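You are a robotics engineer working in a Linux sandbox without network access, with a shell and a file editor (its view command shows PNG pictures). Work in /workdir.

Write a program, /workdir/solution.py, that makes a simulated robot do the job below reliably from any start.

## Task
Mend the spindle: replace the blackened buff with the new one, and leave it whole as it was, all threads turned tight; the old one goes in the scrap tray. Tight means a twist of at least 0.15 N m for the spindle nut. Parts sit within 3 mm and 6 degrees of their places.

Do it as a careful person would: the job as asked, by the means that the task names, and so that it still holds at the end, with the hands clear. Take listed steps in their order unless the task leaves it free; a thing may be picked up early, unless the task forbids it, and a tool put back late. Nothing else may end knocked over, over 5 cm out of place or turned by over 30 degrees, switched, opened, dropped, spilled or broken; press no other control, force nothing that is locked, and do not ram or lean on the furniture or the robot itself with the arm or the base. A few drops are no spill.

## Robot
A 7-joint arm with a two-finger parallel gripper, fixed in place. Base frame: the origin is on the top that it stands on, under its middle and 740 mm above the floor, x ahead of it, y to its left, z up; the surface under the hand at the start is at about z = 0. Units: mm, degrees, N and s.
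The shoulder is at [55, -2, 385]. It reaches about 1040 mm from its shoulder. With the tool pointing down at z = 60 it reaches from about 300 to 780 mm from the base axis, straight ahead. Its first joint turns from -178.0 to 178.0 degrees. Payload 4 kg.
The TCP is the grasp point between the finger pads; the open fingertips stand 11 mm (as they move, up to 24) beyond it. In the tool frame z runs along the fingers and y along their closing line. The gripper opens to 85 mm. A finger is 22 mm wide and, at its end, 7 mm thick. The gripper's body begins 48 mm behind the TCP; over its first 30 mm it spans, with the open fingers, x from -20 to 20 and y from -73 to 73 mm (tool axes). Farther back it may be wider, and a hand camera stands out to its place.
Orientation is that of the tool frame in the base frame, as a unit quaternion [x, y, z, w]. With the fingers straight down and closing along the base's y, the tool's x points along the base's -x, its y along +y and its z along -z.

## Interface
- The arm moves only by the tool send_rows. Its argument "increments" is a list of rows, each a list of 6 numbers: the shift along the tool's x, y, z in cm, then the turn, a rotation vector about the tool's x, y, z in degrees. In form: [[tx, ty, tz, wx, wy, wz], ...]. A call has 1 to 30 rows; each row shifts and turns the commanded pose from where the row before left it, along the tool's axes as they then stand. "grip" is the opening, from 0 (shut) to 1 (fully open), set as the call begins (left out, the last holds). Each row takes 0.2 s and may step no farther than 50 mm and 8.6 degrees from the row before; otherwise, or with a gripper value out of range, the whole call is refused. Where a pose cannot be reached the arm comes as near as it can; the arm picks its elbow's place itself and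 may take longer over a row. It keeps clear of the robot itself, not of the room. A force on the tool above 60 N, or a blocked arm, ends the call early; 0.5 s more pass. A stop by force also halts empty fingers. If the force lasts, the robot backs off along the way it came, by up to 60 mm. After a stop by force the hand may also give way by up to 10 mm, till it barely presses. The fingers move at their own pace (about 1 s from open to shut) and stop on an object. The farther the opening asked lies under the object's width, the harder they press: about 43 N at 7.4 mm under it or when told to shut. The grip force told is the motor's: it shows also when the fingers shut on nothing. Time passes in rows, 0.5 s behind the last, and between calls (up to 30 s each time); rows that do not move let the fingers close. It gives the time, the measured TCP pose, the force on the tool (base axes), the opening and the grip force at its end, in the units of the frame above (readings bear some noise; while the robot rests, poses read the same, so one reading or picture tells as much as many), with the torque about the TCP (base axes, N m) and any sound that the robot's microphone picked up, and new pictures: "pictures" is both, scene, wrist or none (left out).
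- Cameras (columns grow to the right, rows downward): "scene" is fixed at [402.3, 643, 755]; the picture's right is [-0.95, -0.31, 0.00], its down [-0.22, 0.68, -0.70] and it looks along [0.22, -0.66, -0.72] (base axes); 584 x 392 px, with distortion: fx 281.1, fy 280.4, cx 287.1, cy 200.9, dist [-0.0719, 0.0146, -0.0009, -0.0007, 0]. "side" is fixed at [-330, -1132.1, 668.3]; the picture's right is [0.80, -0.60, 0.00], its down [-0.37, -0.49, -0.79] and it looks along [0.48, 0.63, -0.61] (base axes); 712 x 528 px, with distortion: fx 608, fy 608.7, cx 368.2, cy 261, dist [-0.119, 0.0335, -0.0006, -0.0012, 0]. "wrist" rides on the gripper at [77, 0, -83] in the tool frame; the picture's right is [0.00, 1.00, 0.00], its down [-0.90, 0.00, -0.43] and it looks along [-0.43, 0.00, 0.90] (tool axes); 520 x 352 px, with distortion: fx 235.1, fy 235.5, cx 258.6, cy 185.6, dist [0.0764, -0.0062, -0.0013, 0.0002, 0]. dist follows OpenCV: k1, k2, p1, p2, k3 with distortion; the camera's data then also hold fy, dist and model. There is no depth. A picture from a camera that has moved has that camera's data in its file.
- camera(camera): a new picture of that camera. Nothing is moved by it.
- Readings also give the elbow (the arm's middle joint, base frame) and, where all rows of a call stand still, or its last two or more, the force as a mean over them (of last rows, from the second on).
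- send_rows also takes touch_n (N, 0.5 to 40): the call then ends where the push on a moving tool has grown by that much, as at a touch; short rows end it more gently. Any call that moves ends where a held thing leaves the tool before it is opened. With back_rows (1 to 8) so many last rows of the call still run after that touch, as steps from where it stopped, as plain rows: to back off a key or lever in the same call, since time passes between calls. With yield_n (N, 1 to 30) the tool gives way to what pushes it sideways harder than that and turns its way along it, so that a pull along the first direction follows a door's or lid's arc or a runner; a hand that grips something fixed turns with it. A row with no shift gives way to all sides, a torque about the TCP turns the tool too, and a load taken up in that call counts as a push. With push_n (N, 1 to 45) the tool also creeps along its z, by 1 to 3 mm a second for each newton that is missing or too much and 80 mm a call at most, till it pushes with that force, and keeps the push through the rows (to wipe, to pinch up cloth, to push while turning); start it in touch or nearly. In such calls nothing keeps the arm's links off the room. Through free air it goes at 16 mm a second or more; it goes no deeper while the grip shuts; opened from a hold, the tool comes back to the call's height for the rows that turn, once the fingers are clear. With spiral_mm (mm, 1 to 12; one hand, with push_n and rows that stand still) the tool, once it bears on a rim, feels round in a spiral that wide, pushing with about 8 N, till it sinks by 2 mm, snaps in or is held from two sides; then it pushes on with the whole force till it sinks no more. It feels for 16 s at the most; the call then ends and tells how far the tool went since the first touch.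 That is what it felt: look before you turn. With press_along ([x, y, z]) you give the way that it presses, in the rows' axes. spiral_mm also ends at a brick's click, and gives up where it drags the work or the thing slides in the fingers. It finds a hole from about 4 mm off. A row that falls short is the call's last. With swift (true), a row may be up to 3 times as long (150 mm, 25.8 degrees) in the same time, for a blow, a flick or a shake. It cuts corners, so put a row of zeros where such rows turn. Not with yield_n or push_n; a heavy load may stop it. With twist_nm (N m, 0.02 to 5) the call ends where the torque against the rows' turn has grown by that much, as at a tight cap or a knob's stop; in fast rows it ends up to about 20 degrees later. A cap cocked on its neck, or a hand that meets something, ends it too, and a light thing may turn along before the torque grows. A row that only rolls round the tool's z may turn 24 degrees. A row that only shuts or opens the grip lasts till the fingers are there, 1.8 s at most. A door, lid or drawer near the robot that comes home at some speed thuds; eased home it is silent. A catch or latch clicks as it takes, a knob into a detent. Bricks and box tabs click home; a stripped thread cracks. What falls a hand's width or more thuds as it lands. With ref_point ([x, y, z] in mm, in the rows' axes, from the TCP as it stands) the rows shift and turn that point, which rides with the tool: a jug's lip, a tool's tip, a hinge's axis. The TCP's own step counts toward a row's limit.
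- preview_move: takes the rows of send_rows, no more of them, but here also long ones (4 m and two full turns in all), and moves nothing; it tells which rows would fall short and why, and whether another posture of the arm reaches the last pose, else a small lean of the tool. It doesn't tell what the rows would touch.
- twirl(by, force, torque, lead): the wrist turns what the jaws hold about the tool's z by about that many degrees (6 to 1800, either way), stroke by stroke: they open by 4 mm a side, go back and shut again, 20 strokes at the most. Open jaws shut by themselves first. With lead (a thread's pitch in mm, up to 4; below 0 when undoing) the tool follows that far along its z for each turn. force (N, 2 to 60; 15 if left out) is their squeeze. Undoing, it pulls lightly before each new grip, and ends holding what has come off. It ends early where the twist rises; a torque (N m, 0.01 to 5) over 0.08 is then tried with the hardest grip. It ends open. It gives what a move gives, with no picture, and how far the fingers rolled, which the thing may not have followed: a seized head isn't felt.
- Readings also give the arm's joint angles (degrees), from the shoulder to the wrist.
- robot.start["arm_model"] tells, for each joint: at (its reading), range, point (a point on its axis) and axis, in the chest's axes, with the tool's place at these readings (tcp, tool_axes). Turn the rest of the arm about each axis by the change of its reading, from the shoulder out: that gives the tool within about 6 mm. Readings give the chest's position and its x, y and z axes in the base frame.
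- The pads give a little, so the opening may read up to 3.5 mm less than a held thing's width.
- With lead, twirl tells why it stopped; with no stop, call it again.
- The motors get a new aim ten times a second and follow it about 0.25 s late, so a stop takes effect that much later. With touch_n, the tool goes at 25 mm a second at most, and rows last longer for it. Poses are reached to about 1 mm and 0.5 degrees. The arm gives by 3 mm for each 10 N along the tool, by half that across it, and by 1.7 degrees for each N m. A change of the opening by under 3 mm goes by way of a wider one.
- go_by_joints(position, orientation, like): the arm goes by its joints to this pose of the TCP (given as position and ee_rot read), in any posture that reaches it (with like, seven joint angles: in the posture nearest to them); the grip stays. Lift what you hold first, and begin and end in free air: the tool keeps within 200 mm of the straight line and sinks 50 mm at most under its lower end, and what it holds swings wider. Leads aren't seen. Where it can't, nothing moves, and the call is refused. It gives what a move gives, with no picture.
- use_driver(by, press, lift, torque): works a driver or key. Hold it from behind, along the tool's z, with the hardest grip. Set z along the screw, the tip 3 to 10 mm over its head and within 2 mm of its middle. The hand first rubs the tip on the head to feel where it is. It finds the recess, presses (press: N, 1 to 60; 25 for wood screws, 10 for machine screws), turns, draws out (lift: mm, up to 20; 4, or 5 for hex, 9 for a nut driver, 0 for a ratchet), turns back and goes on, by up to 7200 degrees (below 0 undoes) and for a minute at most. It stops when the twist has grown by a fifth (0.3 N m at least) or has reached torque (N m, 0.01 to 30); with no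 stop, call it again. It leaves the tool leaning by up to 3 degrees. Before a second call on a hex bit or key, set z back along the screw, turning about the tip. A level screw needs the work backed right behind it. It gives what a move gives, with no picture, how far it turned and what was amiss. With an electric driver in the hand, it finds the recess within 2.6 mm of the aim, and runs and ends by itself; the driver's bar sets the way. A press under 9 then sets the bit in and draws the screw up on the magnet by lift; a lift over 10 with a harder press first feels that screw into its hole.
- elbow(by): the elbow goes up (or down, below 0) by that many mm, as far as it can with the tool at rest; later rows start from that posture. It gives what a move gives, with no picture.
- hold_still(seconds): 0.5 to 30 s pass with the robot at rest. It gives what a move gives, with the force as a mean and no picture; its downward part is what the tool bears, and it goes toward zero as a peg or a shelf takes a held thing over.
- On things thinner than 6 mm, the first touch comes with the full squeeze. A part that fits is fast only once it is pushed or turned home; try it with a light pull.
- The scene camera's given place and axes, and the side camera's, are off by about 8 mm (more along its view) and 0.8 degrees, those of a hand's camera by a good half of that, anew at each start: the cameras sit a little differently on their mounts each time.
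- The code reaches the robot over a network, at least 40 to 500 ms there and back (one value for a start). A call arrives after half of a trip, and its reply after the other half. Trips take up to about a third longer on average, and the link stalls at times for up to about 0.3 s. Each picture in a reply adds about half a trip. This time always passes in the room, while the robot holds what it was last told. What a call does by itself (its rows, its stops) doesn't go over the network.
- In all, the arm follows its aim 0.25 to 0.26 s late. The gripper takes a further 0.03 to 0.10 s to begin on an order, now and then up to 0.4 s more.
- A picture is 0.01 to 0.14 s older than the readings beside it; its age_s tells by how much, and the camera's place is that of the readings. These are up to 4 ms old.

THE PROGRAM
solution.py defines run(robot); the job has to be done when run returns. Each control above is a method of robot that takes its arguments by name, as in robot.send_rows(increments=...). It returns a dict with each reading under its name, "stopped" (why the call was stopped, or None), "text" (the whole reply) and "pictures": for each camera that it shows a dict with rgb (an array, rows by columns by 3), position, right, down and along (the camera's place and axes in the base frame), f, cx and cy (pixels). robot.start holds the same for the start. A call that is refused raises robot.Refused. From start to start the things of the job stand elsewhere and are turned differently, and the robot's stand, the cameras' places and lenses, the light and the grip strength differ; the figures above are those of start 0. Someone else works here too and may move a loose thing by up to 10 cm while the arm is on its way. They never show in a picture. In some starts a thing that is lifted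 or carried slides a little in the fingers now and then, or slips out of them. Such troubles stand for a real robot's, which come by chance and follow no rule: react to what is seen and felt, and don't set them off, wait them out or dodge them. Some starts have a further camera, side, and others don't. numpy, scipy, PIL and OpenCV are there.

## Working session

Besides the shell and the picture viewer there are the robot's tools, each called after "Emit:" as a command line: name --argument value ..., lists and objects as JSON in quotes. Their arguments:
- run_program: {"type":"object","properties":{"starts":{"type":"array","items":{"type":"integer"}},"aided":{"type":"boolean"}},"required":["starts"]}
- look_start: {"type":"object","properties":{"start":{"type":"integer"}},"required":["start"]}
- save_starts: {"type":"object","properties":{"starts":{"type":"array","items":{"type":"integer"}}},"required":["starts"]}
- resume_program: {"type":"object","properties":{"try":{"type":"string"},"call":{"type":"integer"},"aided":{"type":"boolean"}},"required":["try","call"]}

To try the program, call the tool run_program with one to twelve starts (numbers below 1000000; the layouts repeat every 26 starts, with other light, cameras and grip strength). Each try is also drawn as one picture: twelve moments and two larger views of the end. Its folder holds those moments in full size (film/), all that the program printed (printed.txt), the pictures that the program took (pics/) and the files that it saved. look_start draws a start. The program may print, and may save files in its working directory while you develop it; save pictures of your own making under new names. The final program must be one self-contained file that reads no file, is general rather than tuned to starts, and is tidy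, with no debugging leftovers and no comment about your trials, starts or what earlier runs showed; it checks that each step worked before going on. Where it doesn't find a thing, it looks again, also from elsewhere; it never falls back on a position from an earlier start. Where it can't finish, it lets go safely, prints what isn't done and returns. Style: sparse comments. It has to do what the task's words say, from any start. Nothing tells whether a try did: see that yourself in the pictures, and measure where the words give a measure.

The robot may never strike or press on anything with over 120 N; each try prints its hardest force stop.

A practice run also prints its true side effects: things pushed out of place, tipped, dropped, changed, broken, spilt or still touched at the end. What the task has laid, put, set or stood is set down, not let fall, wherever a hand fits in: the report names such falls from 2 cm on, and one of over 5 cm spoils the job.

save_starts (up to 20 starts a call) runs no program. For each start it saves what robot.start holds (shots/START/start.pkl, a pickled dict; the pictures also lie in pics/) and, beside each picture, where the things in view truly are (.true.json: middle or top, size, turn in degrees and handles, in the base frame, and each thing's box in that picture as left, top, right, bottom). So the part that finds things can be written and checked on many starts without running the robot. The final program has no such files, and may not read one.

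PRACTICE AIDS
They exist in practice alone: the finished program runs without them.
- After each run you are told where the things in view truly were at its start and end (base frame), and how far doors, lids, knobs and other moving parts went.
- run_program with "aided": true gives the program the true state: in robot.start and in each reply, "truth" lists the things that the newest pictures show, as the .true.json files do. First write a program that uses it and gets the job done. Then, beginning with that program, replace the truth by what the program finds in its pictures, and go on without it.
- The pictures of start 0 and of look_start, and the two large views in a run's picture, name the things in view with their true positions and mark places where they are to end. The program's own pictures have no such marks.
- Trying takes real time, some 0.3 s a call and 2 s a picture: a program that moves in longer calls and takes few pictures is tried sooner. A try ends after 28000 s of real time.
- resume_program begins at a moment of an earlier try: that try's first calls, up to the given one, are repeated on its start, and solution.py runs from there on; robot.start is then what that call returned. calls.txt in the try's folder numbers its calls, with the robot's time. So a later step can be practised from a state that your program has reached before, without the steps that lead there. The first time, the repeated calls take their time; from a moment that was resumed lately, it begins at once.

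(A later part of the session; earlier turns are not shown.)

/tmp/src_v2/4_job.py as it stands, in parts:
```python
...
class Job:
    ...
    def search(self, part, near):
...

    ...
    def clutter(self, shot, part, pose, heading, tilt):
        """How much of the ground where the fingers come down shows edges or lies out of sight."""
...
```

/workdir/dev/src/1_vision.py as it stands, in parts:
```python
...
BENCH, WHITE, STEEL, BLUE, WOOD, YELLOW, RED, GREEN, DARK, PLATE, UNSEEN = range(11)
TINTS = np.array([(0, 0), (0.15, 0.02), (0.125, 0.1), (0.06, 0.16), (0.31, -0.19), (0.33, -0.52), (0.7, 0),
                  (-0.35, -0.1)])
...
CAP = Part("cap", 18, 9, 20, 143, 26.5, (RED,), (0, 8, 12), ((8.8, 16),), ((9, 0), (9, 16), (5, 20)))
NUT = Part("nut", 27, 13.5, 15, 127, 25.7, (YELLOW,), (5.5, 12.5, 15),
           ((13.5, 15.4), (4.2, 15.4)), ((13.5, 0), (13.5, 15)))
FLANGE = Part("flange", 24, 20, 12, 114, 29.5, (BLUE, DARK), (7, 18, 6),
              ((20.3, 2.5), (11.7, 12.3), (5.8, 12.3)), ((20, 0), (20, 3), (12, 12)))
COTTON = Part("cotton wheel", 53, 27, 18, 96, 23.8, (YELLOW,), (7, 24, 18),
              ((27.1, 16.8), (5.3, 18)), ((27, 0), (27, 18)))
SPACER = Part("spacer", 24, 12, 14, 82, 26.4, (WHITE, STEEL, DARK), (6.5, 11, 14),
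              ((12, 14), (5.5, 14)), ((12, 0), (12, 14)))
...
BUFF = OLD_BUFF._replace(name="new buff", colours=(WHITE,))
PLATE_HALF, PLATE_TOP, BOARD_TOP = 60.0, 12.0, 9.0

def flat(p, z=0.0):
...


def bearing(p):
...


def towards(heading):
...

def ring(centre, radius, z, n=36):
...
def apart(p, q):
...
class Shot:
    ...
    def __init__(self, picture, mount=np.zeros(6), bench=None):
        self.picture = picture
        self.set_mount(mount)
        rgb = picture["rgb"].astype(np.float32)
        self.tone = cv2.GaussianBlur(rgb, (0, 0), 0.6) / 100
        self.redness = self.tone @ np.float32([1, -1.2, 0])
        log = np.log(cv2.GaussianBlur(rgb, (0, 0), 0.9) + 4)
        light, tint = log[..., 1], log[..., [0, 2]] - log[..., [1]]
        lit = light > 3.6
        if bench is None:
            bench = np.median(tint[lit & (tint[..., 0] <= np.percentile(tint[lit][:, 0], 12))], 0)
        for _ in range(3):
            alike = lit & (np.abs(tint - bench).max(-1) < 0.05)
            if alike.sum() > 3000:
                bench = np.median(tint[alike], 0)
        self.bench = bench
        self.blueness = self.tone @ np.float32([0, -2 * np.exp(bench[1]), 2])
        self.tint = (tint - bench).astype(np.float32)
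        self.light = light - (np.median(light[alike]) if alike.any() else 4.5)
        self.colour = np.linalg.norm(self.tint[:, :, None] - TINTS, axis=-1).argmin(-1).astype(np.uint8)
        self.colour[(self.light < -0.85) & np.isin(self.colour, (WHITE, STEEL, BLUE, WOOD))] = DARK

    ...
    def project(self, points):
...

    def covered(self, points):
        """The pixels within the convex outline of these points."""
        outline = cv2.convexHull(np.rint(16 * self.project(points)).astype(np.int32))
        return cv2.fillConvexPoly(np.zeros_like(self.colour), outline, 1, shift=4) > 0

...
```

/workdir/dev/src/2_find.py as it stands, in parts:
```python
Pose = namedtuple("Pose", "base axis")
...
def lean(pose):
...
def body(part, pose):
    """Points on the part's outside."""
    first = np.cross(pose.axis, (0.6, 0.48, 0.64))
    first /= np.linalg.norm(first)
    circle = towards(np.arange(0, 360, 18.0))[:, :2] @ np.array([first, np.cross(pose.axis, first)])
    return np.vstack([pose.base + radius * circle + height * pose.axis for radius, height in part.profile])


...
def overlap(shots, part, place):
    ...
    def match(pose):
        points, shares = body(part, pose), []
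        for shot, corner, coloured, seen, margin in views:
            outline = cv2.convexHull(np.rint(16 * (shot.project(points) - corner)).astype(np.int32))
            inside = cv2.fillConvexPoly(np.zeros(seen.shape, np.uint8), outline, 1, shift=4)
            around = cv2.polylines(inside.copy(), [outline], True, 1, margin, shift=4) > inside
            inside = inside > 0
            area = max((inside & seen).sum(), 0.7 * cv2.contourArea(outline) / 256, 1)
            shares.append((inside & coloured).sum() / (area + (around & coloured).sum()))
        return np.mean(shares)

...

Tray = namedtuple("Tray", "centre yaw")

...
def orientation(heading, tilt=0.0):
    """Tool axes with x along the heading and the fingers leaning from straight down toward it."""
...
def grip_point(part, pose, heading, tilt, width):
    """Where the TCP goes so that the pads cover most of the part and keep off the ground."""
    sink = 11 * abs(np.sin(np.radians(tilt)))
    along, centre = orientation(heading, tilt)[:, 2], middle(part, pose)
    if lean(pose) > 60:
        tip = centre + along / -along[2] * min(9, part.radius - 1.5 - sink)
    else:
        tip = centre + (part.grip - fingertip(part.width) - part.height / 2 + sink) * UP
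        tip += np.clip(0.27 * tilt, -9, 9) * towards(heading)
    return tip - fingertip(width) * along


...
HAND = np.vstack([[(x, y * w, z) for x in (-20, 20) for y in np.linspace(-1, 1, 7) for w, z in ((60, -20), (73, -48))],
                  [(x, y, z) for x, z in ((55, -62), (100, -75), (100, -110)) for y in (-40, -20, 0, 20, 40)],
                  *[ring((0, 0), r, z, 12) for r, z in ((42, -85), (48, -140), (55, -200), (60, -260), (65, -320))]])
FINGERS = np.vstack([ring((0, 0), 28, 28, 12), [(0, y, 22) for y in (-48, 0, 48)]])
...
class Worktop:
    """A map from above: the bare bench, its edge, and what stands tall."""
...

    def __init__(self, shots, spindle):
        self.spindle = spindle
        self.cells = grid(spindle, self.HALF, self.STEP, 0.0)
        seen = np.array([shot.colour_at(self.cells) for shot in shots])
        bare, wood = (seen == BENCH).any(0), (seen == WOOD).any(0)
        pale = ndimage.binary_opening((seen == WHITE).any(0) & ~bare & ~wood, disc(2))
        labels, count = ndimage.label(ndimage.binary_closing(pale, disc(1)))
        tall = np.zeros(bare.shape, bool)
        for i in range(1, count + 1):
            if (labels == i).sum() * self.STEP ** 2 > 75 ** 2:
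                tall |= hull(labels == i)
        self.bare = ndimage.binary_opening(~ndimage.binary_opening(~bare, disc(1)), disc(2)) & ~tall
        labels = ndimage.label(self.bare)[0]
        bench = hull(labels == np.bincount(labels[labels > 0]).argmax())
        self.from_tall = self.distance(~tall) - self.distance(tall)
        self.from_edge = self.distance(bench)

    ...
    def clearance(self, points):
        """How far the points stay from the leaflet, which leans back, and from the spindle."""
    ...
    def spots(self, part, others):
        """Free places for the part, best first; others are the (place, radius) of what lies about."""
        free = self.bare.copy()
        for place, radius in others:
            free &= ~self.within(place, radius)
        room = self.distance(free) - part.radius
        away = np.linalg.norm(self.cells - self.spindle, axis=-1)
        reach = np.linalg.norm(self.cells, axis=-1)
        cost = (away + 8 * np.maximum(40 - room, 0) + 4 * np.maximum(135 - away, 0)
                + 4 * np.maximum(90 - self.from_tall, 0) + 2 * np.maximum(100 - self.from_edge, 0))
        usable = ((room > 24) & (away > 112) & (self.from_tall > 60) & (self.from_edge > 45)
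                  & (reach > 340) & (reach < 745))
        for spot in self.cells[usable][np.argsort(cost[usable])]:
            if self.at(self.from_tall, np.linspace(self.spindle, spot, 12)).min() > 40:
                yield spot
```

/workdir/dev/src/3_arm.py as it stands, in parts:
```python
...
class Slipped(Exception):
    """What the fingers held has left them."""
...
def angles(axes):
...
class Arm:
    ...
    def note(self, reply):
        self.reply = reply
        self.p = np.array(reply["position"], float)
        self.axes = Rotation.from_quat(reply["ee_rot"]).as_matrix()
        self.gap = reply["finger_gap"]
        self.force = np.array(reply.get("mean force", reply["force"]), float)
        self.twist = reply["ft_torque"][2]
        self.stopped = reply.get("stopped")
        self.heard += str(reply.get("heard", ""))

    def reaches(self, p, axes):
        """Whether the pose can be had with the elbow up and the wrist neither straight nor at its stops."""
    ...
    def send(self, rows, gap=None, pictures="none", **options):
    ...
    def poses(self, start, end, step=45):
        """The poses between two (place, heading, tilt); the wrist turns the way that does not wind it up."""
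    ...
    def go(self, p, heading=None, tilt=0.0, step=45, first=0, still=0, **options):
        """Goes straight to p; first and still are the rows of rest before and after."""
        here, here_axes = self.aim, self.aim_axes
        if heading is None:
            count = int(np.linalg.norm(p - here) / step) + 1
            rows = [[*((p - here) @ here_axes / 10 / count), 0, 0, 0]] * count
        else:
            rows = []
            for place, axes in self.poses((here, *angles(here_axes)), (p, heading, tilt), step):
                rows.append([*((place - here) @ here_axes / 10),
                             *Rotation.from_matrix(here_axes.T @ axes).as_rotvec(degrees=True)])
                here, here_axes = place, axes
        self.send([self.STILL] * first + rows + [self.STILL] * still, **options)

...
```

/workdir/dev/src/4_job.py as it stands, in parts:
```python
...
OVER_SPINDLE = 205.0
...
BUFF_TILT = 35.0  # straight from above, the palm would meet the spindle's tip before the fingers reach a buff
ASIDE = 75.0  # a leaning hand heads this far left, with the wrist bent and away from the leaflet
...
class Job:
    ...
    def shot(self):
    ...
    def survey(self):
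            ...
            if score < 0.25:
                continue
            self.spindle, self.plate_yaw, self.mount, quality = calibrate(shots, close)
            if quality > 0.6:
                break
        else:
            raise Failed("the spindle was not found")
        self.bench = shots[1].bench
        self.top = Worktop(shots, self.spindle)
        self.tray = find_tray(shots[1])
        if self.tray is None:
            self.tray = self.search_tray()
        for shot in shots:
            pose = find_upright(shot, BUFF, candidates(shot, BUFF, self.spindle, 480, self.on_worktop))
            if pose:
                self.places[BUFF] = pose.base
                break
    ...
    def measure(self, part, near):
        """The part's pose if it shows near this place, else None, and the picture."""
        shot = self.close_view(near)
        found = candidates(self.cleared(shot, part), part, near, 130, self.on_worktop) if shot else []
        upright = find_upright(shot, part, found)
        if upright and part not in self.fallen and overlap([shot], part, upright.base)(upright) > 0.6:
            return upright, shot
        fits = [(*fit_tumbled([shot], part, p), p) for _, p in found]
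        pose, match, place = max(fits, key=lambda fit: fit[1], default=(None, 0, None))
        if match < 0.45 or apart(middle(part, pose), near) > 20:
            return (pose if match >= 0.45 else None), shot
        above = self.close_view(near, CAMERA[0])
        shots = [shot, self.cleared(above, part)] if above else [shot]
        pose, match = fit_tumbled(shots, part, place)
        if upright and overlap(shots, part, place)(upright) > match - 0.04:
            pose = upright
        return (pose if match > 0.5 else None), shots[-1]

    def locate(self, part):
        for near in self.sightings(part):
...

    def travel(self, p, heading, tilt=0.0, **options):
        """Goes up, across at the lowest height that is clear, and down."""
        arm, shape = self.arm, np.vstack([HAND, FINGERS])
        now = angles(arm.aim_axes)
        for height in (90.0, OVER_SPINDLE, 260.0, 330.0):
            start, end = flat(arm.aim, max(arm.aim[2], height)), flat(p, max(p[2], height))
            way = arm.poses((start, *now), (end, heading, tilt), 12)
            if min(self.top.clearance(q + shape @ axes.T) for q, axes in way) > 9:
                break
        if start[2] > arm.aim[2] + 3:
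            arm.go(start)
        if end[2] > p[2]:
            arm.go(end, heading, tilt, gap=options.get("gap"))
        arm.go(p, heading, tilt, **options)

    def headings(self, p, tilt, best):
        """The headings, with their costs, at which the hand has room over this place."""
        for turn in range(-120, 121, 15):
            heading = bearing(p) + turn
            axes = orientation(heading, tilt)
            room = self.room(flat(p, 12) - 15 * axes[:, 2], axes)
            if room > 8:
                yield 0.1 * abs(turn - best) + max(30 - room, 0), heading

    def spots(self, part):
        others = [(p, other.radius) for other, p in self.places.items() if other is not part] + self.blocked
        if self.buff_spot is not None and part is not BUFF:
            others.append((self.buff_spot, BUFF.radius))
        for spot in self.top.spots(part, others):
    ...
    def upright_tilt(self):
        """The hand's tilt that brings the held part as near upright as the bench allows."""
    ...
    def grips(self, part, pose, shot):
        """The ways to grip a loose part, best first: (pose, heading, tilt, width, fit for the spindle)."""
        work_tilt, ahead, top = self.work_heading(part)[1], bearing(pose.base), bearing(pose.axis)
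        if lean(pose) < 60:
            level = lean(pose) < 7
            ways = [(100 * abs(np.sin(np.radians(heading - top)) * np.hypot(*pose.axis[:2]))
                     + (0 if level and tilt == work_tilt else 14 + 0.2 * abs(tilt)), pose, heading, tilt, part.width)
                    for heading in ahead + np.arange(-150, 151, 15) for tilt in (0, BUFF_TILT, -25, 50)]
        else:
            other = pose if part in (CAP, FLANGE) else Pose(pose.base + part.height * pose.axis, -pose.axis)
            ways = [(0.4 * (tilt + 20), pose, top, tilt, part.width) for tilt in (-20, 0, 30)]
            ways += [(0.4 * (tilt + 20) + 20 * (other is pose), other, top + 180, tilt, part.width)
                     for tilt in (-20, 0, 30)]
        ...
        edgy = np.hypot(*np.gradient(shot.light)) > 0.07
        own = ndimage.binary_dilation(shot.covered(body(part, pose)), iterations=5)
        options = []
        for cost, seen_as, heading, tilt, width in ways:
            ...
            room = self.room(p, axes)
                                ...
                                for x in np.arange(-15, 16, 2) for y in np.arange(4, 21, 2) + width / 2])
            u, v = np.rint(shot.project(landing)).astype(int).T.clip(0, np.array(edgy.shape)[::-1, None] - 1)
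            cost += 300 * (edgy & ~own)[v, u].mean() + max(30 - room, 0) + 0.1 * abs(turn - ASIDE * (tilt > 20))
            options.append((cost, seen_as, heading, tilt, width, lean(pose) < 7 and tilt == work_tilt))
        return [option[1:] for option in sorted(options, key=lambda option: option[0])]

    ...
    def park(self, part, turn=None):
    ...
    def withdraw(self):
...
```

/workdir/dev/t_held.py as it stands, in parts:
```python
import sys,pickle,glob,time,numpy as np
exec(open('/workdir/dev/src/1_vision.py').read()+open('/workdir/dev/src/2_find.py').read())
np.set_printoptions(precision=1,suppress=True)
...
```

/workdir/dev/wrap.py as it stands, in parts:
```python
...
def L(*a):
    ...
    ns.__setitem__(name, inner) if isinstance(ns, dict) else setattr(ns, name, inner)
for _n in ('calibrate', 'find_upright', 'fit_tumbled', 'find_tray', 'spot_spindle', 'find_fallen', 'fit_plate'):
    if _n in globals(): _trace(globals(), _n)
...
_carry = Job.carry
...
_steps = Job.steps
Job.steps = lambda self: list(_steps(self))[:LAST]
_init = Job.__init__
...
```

View /tmp/a.png

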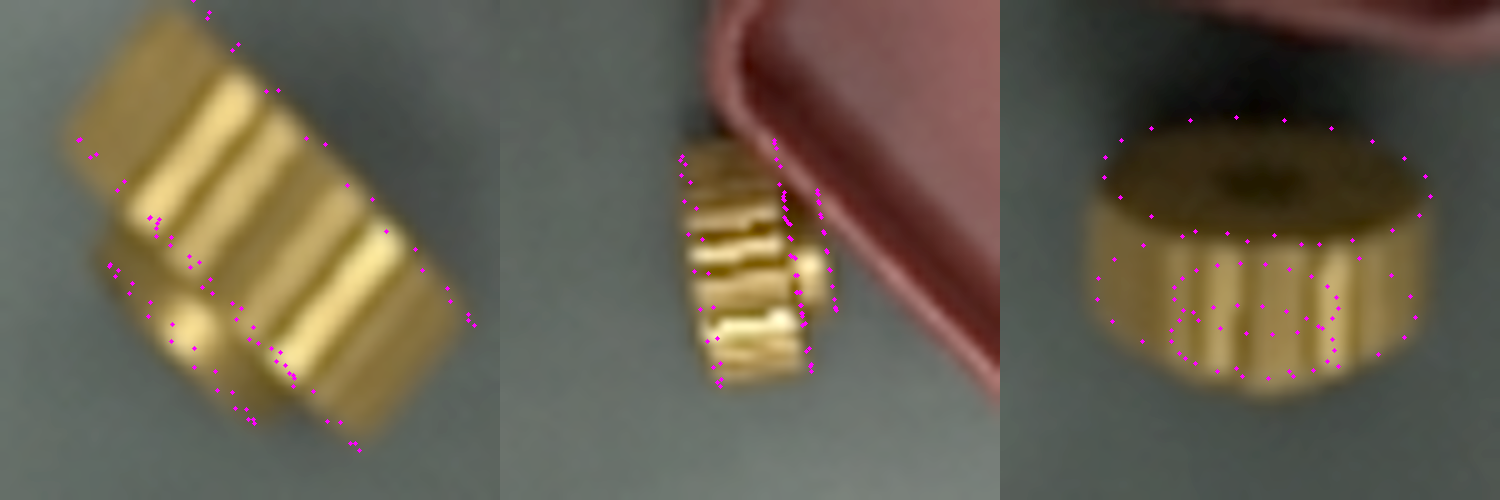

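```bash
cd /workdir/dev; cat > ed.py <<'E'
def edit(p):
    global s,path
    path='/workdir/dev/'+p; s=open(path).read()
def save(): open(path,'w').write(s)
def swap(start,end,new):
    global s
    a=s.index(start); b=s.index(end,a) if end else len(s)
    s=s[:a]+new+s[b:]
def rep(a,b):
    global s
    assert a in s,a
    s=s.replace(a,b)
E
python3 - <<'E'
exec(open('/workdir/dev/ed.py').read())
edit('src/1_vision.py')
swap("TINTS = ","\n# width",'''TINTS = {(0, 0): BENCH, (0.15, 0.02): WHITE, (0.125, 0.1): STEEL, (0.06, 0.16): BLUE, (0.31, -0.19): WOOD,
         (0.33, -0.52): YELLOW, (0.14, -0.38): YELLOW, (0.7, 0): RED, (-0.35, -0.1): GREEN}
''')
swap("        self.colour = np.linalg.norm","        self.colour[(self.light",'''        nearest = np.linalg.norm(self.tint[:, :, None] - np.float32(list(TINTS)), axis=-1).argmin(-1)
        self.colour = np.uint8(list(TINTS.values()))[nearest]
''')
rep("((13.5, 0), (13.5, 15)))","((7.5, 0), (7.5, 4), (13.5, 4), (13.5, 15)))")
rep("((20, 0), (20, 3), (12, 12)))","((20, 0), (20, 3), (12, 6), (12, 12)))")
rep("PLATE_HALF, PLATE_TOP, BOARD_TOP =","ONE_WAY = (CAP, NUT, FLANGE)\nPLATE_HALF, PLATE_TOP, BOARD_TOP =")
rep('''    def covered(self''','''    def edgy(self):
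        return np.hypot(*np.gradient(self.light)) > 0.07

    def pixels(self, points):
        u, v = np.rint(self.project(points)).astype(int).T
        return v.clip(0, self.colour.shape[0] - 1), u.clip(0, self.colour.shape[1] - 1)

    def covered(self''')
save()

edit('src/2_find.py')
rep('"""Points on the part\'s outside."""','"""Points on the part\'s outside, 20 for each circle of its profile."""')
swap("            outline = cv2.convexHull(np.rint(16 * (shot.project(points) - corner))","            shares.append(",'''            pixels = np.rint(16 * (shot.project(points) - corner)).astype(np.int32)
            inside = np.zeros(seen.shape, np.uint8)
            for i in range(0, len(pixels) - 20, 20):
                cv2.fillConvexPoly(inside, cv2.convexHull(pixels[i:i + 40]), 1, shift=4)
            around = cv2.polylines(inside.copy(), [cv2.convexHull(pixels)], True, 1, margin, shift=4) > inside
            inside = inside > 0
            area = max((inside & seen).sum(), 0.7 * inside.sum(), 1)
''')
rep('''Tray = namedtuple''','''def turned_over(part, pose):
    return Pose(pose.base + part.height * pose.axis, -pose.axis)


def collar_shows(shots, pose):
    """Whether a nut that lies flat has its collar upward, where its top is otherwise plain."""
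    points = np.vstack([ring(pose.base, radius, pose.base[2] + NUT.height - 1) for radius in (7.5, 8.5, 9.5)])
    return np.mean([shot.edgy()[shot.pixels(points)].mean() for shot in shots]) > 0.2


Tray = namedtuple''')
rep("    if lean(pose) > 60:\n        tip","    if abs(pose.axis[2]) < 0.5:\n        tip")
rep("def __init__(self, shots, spindle):\n        self.spindle = spindle","def __init__(self, shots, spindle, shoulder):\n        self.spindle, self.shoulder = spindle, shoulder")
rep("reach = np.linalg.norm(self.cells, axis=-1)","reach = apart(self.cells, self.shoulder)")
rep("(reach > 340) & (reach < 745)","(reach > 340) & (reach < 695)")
save()

edit('src/3_arm.py')
rep('''        self.stopped = reply.get("stopped")
''','''        self.stopped = reply.get("stopped") or next((key for key in reply if "out of reach" in key), None)
''')
rep('''            rows = []
            for place, axes in self.poses((here, *angles(here_axes)), (p, heading, tilt), step):
''','''            rows, now = [], angles(here_axes)
            askew = Rotation.from_matrix(here_axes.T @ orientation(*now)).as_rotvec(degrees=True)
            if np.linalg.norm(askew) > 0.7:
                count = int(np.linalg.norm(askew) / 8) + 1
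                rows, here_axes = [[0, 0, 0, *(askew / count)]] * count, orientation(*now)
            for place, axes in self.poses((here, *now), (p, heading, tilt), step):
''')
save()

edit('src/4_job.py')
rep("Worktop(shots, self.spindle)","Worktop(shots, self.spindle, self.arm.shoulder)")
swap("    def travel(","    def headings(",'''    def travel(self, p, heading, tilt=0.0, **options):
        """Goes up, across at the lowest height that is clear, and down; if need be, it turns nearer the base."""
        arm, shape = self.arm, np.vstack([HAND, FINGERS])
        here, goal = (arm.aim, *angles(arm.aim_axes)), (p, heading, tilt)

        def at_ease(place, heading, _):
            out = flat(place - arm.shoulder)
            return place + out * (np.clip(np.linalg.norm(out), 420, 620) / np.linalg.norm(out) - 1), heading, 0.0

        def faults(route):
            way = [pose for leg in zip(route, route[1:]) for pose in arm.poses(*leg, 12)]
            return (10 * sum(self.top.clearance(q + shape @ axes.T) < 9 for q, axes in way)
                    + sum(not arm.reaches(*pose) for pose in way))

        routes = []
        for height in (90.0, OVER_SPINDLE, 260.0, 330.0):
            start, end = ((flat(q, max(q[2], height)), h, t) for q, h, t in (here, goal))
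            routes += [(faults(route), route) for route in ([start, end], [start, at_ease(*start), at_ease(*end), end])]
            if min(count for count, _ in routes) == 0:
                break
        start, *across = min(routes, key=lambda route: route[0])[1]
        if start[0][2] > here[0][2] + 3:
            arm.go(start[0])
        for pose in across if across[-1][0][2] > p[2] else across[:-1]:
            arm.go(*pose, gap=options.get("gap"))
        arm.go(*goal, **options)

''')
rep('''            pose = upright
        return''','''            pose = upright
        if part is NUT and lean(pose) < 60 and collar_shows(shots, pose):
            pose = turned_over(part, pose)
        return''')
swap("        if lean(pose) < 60:\n            level","        own = ",'''        round_about = ahead + np.arange(-150, 151, 15)
        if lean(pose) < 60:
            ways = [(100 * abs(np.sin(np.radians(heading - top)) * np.hypot(*pose.axis[:2]))
                     + (0 if lean(pose) < 7 and tilt == work_tilt else 14 + 0.2 * abs(tilt)), pose, heading, tilt, part.width)
                    for heading in round_about for tilt in (0, BUFF_TILT, -25, 50)]
        elif lean(pose) > 120:
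            ways = [(0.1 * tilt, pose, heading, tilt, part.width) for heading in round_about for tilt in (-25, 55)]
        else:
            ways = [(0.3 * (tilt + 20), pose, top, tilt, part.width) for tilt in (-20, 0, 30)]
            if part in ONE_WAY:
                ways += [(28 - 0.3 * tilt, pose, top + 180, tilt, part.width) for tilt in (50, 30, 0)]
            else:
                ways += [(cost, turned_over(part, pose), top + 180, tilt, width) for cost, _, _, tilt, width in ways]
            ways += [(35 + 0.2 * abs(tilt), pose, top + side, tilt, part.height)
                     for side in (-90, 90) for tilt in (0, -25, 30, 50)]
''')
rep("        own = ndimage.binary_dilation(shot.covered(body(part, pose)), iterations=5)\n","        clutter = shot.edgy() & ~ndimage.binary_dilation(shot.covered(body(part, pose)), iterations=5)\n")
swap("            u, v = np.rint(shot.project(landing))","            options.append((cost, seen_as",'''            cost += 300 * clutter[shot.pixels(landing)].mean() + max(30 - room, 0) + 0.1 * abs(turn - ASIDE * (tilt > 20))
''')
save()

edit('wrap.py')
rep("'find_upright', ","'find_upright', 'collar_shows', ")
rep("Job.steps = lambda self: list(_steps(self))[:LAST]",'''def _drill(self, part):
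    spy = self.arm.robot; rng = spy.rng; first = [True]
    def dropit(part):
        if not first: return self.park(part)
        first.clear(); a = self.arm
        h = bearing(self.spindle); d = towards(rng.uniform(0, 360)); r = rng.uniform(10, 110)
        self.travel(flat(self.spindle + (r - 40) * d, OVER_SPINDLE), h, self.upright_tilt())
        rows = [[*((20 if rng.random() < .5 else 35) * d @ a.aim_axes / 10), 0, 0, 0]] * 2
        a.send(rows); L('INJECT', part.name, round(r))
        a.held = None; a.send(rows[:1], a.width + 8); a.held = part
        raise Slipped(part.name)
    if part.name in _lost: return
    try: _carry(self, part, dropit)
    except Failed as e:
        L('FAILED', e); print('dev: failed', e); _lost.add(part.name); self.withdraw()
_lost = set()
def _mysteps(self):
    if LAST > 0: return list(_steps(self))[:LAST]
    def one(p):
        global _phase
        _phase = (p.name, 'drill'); L('STEP', *_phase); _drill(self, p)
    return list(_steps(self))[:6] + [('drill', lambda p=p: one(p)) for p in ([NUT, CAP, SPACER, FLANGE, NUT, CAP, SPACER, COTTON] * 4)[:-LAST]]
Job.steps = _mysteps''')
save()
E
sed -i 's/j.top=Worktop(\[mkshot(x,d\[.mount.\]) for x in ds\],j.spindle)/j.top=Worktop([mkshot(x,d["mount"]) for x in ds],j.spindle,j.arm.shoulder)/' off.py
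./build.sh False -12
```

```text
1363 /workdir/solution.py
```

Emit:
run_program --starts '[2,9,17]' --aided true

```text
start 2: the program ran to its end; ended at 689 s after 309 calls; force stops 0; side effects: none; picture: runs/014_start2/film.png
truly, at the start (base frame, mm): spindle stand middle [394.0, 508.0, 77.0], turned 75.0 degrees; green abrasive wheel middle [394.0, 508.0, 46.0], turned 75.0 degrees; buff middle [297.0, 382.0, 8.0], turned 49.0 degrees; stitched cotton wheel middle [394.0, 508.0, 105.0], turned 75.0 degrees; clamp flange middle [394.0, 508.0, 120.0], turned 75.0 degrees; spindle nut middle [394.0, 508.0, 134.0], turned 75.0 degrees; tip cap middle [394.0, 508.0, 153.0], turned 75.0 degrees; blackened buff middle [394.0, 508.0, 74.0], turned 75.0 degrees; worn tray top [619.0, 551.0, 4.0], turned 78.0 degrees; spindle leaflet middle [199.0, 652.0, 133.0], turned 42.0 degrees; spares board middle [195.0, 251.0, 9.0], turned 20.0 degrees
truly, at the end (base frame, mm): 
dev: failed the nut could not be picked up
dev: failed there is no room to set the cap down
dev: failed the spacer could not be picked up
dev: failed there is no room to set the flange down
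dev: failed there is no room to set the cotton wheel down
The spindle is mended and the blackened buff is in the scrap tray.

start 9: the program ran to its end; ended at 851 s after 436 calls; force stops 0; side effects: spindle nut was dropped, not set down; clamp flange was dropped, not set down; picture: runs/014_start9/film.png
truly, at the start (base frame, mm): spindle stand middle [137.0, -609.0, 77.0], turned -140.0 degrees; green abrasive wheel middle [137.0, -609.0, 46.0], turned -140.0 degrees; buff middle [172.0, -427.0, 17.0], turned -71.0 degrees; stitched cotton wheel middle [137.0, -609.0, 105.0], turned -140.0 degrees; clamp flange middle [137.0, -609.0, 120.0], turned -140.0 degrees; spindle nut middle [137.0, -609.0, 134.0], turned -140.0 degrees; tip cap middle [137.0, -609.0, 153.0], turned -140.0 degrees; blackened buff middle [137.0, -609.0, 74.0], turned -140.0 degrees; worn tray top [71.0, -826.0, 4.0], turned -95.0 degrees; spares board middle [64.0, -364.0, 9.0], turned -90.0 degrees
truly, at the end (base frame, mm): spindle stand middle [137.0, -609.0, 77.0], turned -140.0 degrees; green abrasive wheel middle [137.0, -609.0, 46.0], turned -140.0 degrees; buff middle [172.0, -427.0, 17.0], turned -71.0 degrees; wheel spacer middle [149.0, -673.0, 23.0], turned -109.0 degrees; stitched cotton wheel middle [18.0, -537.0, 9.0], turned 79.0 degrees; clamp flange middle [179.0, -488.0, 11.0], turned 103.0 degrees; spindle nut middle [119.0, -675.0, 24.0], turned 104.0 degrees; tip cap middle [204.0, -581.0, 10.0], turned -131.0 degrees; blackened buff middle [138.0, -609.0, 74.0], turned -140.0 degrees; worn tray top [72.0, -828.0, 4.0], turned -95.0 degrees; scrap tray middle [72.0, -828.0, 15.0], turned -95.0 degrees; spindle leaflet middle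 [354.0, -555.0, 133.0], turned -92.0 degrees; spares board middle [65.0, -365.0, 9.0], turned -90.0 degrees
dev: failed the cap could not be picked up
dev: failed the spacer could not be picked up
dev: failed the flange could not be picked up
dev: failed the nut could not be picked up
The spindle is mended and the blackened buff is in the scrap tray.

start 17: the program ran to its end; ended at 1332 s after 679 calls; force stops 0; side effects: spindle nut was dropped, not set down; clamp flange was dropped, not set down; picture: runs/014_start17/film.png
truly, at the start (base frame, mm): spindle stand middle [-13.0, -628.0, 77.0], turned -82.0 degrees; green abrasive wheel middle [-13.0, -628.0, 46.0], turned -82.0 degrees; buff middle [-21.0, -497.0, 8.0], turned -10.0 degrees; stitched cotton wheel middle [-13.0, -628.0, 105.0], turned -82.0 degrees; clamp flange middle [-13.0, -628.0, 120.0], turned -82.0 degrees; spindle nut middle [-13.0, -628.0, 134.0], turned -82.0 degrees; tip cap middle [-13.0, -628.0, 153.0], turned -82.0 degrees; blackened buff middle [-13.0, -628.0, 74.0], turned -82.0 degrees; worn tray top [52.0, -824.0, 4.0], turned -79.0 degrees; spares board middle [30.0, -319.0, 9.0], turned -107.0 degrees
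truly, at the end (base frame, mm): spindle stand middle [-13.0, -628.0, 77.0], turned -82.0 degrees; green abrasive wheel middle [-14.0, -628.0, 46.0], turned -83.0 degrees; buff middle [-21.0, -497.0, 8.0], turned -10.0 degrees; wheel spacer middle [0.0, -751.0, 7.0], turned -7.0 degrees; stitched cotton wheel middle [-109.0, -520.0, 9.0], turned -87.0 degrees; clamp flange middle [11.0, -581.0, 22.0], turned -72.0 degrees; spindle nut middle [-16.0, -549.0, 8.0], turned -105.0 degrees; tip cap middle [33.0, -611.0, 26.0], turned -89.0 degrees; blackened buff middle [-13.0, -628.0, 74.0], turned -81.0 degrees; worn tray top [53.0, -828.0, 4.0], turned -78.0 degrees; spindle leaflet middle [295.0, -579.0, 133.0], turned -90.0 degrees; spares board middle [30.0, -319.0, 9.0], turned -107.0 degrees; scrap tray middle [53.0, -828.0, 15.0], turned -78.0 degrees
dev: failed the spacer could not be picked up
dev: failed the flange could not be picked up
dev: failed the cap could not be picked up
dev: failed the nut could not be picked up
The spindle is mended and the blackened buff is in the scrap tray.
```

```bash
cd /workdir; cat > dev/lg2.py <<'E'
import sys,re,numpy as np
for run in sys.argv[1:]:
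    L=open(f'/workdir/runs/{run}/log.txt').read().split('\n'); S=None; out=[]; n=0; on=False
    for l in L:
        m=re.match(r'(\d+) ',l)
        if m: n=m.group(1)
        if 'spindle stand' in l: S=np.array(eval(re.search(r'\[.*\]',l).group()))*[1,1,0]
        if l.startswith('STEP'):
            on='drill' in l or 'drill' not in '\n'.join(L); 
            if on: out.append('\n'+l[5:]+f'@{n}:'); name=l.split()[1].replace('new','buff')
        if not on: continue
        l=l.strip()
        if l.startswith('INJECT'): out.append('DROP')
        elif l.startswith(('TRUE','MOVED','SLID')) and (name in l or l.startswith('MOVED')):
            c=np.array(eval(re.findall(r'\[[^\]]*,[^\]]*\]',l)[-1]))-S
            out.append(('' if name in l else l.split('[')[0].split()[-1])+f"({c[0]:.0f},{c[1]:.0f},{c[2]:.0f})t{l.split()[-1]}")
        elif l.startswith('# pick'): out.append(f"pick@{n}{'+' if 'True' in l else '-'}")
        elif l.startswith('# set_down'): out.append('down'+('' if 'True' in l else '-'))
        elif l.startswith('# feel'): out.append('feel'+l.split('->')[1])
        elif l.startswith('# slide_on'): out.append('on'+('' if 'True' in l else '-'))
        elif l.startswith('FAILED'): out.append(f'FAILED@{n}')
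        elif 'Error' in l: out.append(l)
        elif 'left the tool;' in l: out.append(f'SLIP@{n}')
        elif "short by" in l: out.append(f'reach@{n}')
    print('==',run,' '.join(out))
E
python3 dev/lg2.py 014_start2 014_start9 014_start17
```

```text
== 014_start2 
nut drill@118: (-190,-34,8)t0 (-206,-31,8)t0 pick@129- pick@139+ DROP (-127,58,8)t180 FAILED@144 
cap drill@145: pick@153+ DROP (-178,-21,9)t90 (-181,-20,9)t89 pick@168+ (-134,-43,9)t90 down pick@181+ (-143,-53,66)t74 down- down- down- down- down- down- down- down- FAILED@215 (64,-236,12)t16 down- down- down- SLIP@231 (-399,-166,11)t134 (-400,-164,10)t133 
spacer drill@232: (-28,-130,7)t0 pick@242+ DROP (-26,49,23)t0 FAILED@250 
flange drill@251: pick@258+ DROP (-62,-108,15)t29 pick@271- (-59,-105,14)t25 pick@279+ FAILED@279 (-58,-106,14)t26 
nut drill@282: 
cap drill@282: 
spacer drill@282: 
cotton wheel drill@282: pick@290+ DROP (54,83,9)t180 pick@305+ FAILED@305 
nut drill@308: 
cap drill@308: 
spacer drill@308: 
flange drill@308:
== 014_start9 
nut drill@113: pick@121+ DROP (-114,9,8)t0 pick@135+ (-100,81,8)t0 down 
cap drill@140: pick@148+ DROP (69,28,10)t0 FAILED@154 
spacer drill@155: (-173,-76,7)t0 pick@163+ DROP (11,-63,23)t0 FAILED@175 
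flange drill@176: (-177,-20,6)t0 pick@184+ DROP (28,121,11)t147 (27,116,13)t131 (27,117,12)t137 pick@198- (26,116,8)t166 (25,117,7)t175 SLIP@208 (29,105,6)t180 pick@210- pick@222- pick@233- pick@245- (31,105,9)t163 (30,100,13)t129 (31,102,10)t158 (32,104,6)t180 pick@258- (32,105,9)t162 (31,102,14)t123 (35,109,12)t139 (38,115,6)t180 pick@269- (38,116,9)t163 (39,113,14)t125 (38,122,12)t133 (38,123,12)t139 pick@279- (43,119,12)t136 (42,121,11)t148 pick@291- FAILED@291 
nut drill@292: pick@300+ DROP (105,47,8)t0 cap(67,28,10)t0 pick@314- leaflet(217,54,133)t0 pick@328+ (-141,2,8)t0 down pick@346+ (-138,-1,8)t0 down 
cap drill@351: 
spacer drill@351: 
cotton wheel drill@351: pick@358+ DROP (-60,-111,9)t180 pick@374- tray(-65,-219,4)tNone tray(-65,-219,15)t0 pick@387- pick@398+ (-115,71,9)t180 down (-118,71,9)t180 pick@412+ (-119,72,9)t180 down 
nut drill@417: pick@426+ DROP (-18,-66,24)t0 FAILED@434 
cap drill@435: 
spacer drill@435: 
flange drill@435:
== 014_start17 
nut drill@114: pick@123+ DROP flange(-97,106,6)t0 (-54,113,14)t90 (-45,111,14)t90 pick@139+ (123,6,14)t90 down pick@154+ (144,130,8)t0 down pick@168+ (125,5,8)t0 down 
cap drill@173: pick@181+ DROP (-106,76,10)t0 pick@195+ (120,-60,10)t0 down 
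spacer drill@201: pick@209+ DROP (13,-123,7)t0 pick@227- pick@241- tray(66,-198,4)tNone tray(66,-198,15)t0 pick@257- pick@271- pick@284- pick@299- pick@312- tray(66,-200,4)tNone tray(66,-200,15)t0 pick@328- FAILED@328 
flange drill@329: pick@339+ DROP (36,35,22)t0 (32,39,22)t0 pick@355- pick@369- (31,42,22)t0 pick@385- pick@399- (29,44,22)t0 pick@410- pick@423- pick@434- FAILED@434 
nut drill@435: pick@442+ DROP (78,72,8)t180 pick@455+ (123,4,8)t180 down 
cap drill@460: pick@469+ DROP (46,17,26)t0 pick@482- flange(27,44,22)t0 pick@498- pick@510- flange(26,46,22)t0 pick@523- flange(24,49,22)t0 pick@533- flange(22,51,22)t0 pick@548- FAILED@548 
spacer drill@549: 
cotton wheel drill@549: (-82,173,9)t0 pick@557+ DROP (-90,17,9)t0 (-90,15,9)t0 pick@570+ (-96,108,9)t0 down 
nut drill@575: pick@586+ DROP (-3,79,8)t0 pick@602- pick@613- pick@622- pick@633- flange(23,48,22)t0 pick@644- pick@656- pick@667- pick@677- FAILED@677 
cap drill@678: 
spacer drill@678: 
flange drill@678:
```

```bash
cd /workdir; ls; ls dev dev/src runs; wc -l dev/src/*; cat dev/build.sh
```

```text
dev
m_scene0.png
m_scene1.png
m_scene2.png
m_side0.png
m_side1.png
m_side2.png
m_wrist0.png
m_wrist1.png
m_wrist2.png
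pics
runs
shots
solution.py
start0
summ.py
summ2.py
z.png
dev:
build.sh
colstat.py
e1.py
e2.py
e3.py
e4.py
e5.py
e6.py
e7.py
e8.py
ed.py
lg.sh
lg2.py
lib0.py
mont.py
off.py
src
t_cal.py
t_cal2.py
t_h.py
t_held.py
t_loc.py
t_map.py
t_plate.py
t_rim.py
wrap.py

dev/src:
1_vision.py
2_find.py
3_arm.py
4_job.py

runs:
003_start0
004_start0
005_start0
006_start0
007_start0
008_start0
009_start0
010_start0
010_start1
010_start11
010_start13
010_start14
010_start18
010_start20
010_start21
010_start24
010_start25
010_start5
010_start8
011_start0
011_start13
011_start24
011_start4
012_start0
012_start13
012_start18
012_start24
012_start4
012_start8
013_start1
013_start14
013_start21
013_start5
014_start17
014_start2
014_start9
  243 dev/src/1_vision.py
  251 dev/src/2_find.py
  143 dev/src/3_arm.py
  604 dev/src/4_job.py
 1241 total
#!/bin/bash
# build.sh final | build.sh [INJECT [LAST]]
cd /workdir/dev; cat src/*.py > /workdir/solution.py
[ "$1" = final ] || sed "s/^INJECT = False; LAST = 99/INJECT = ${1:-False}; LAST = ${2:-99}/" wrap.py >> /workdir/solution.py
python3 -c "exec(open('/workdir/solution.py').read())" && wc -l /workdir/solution.py
```

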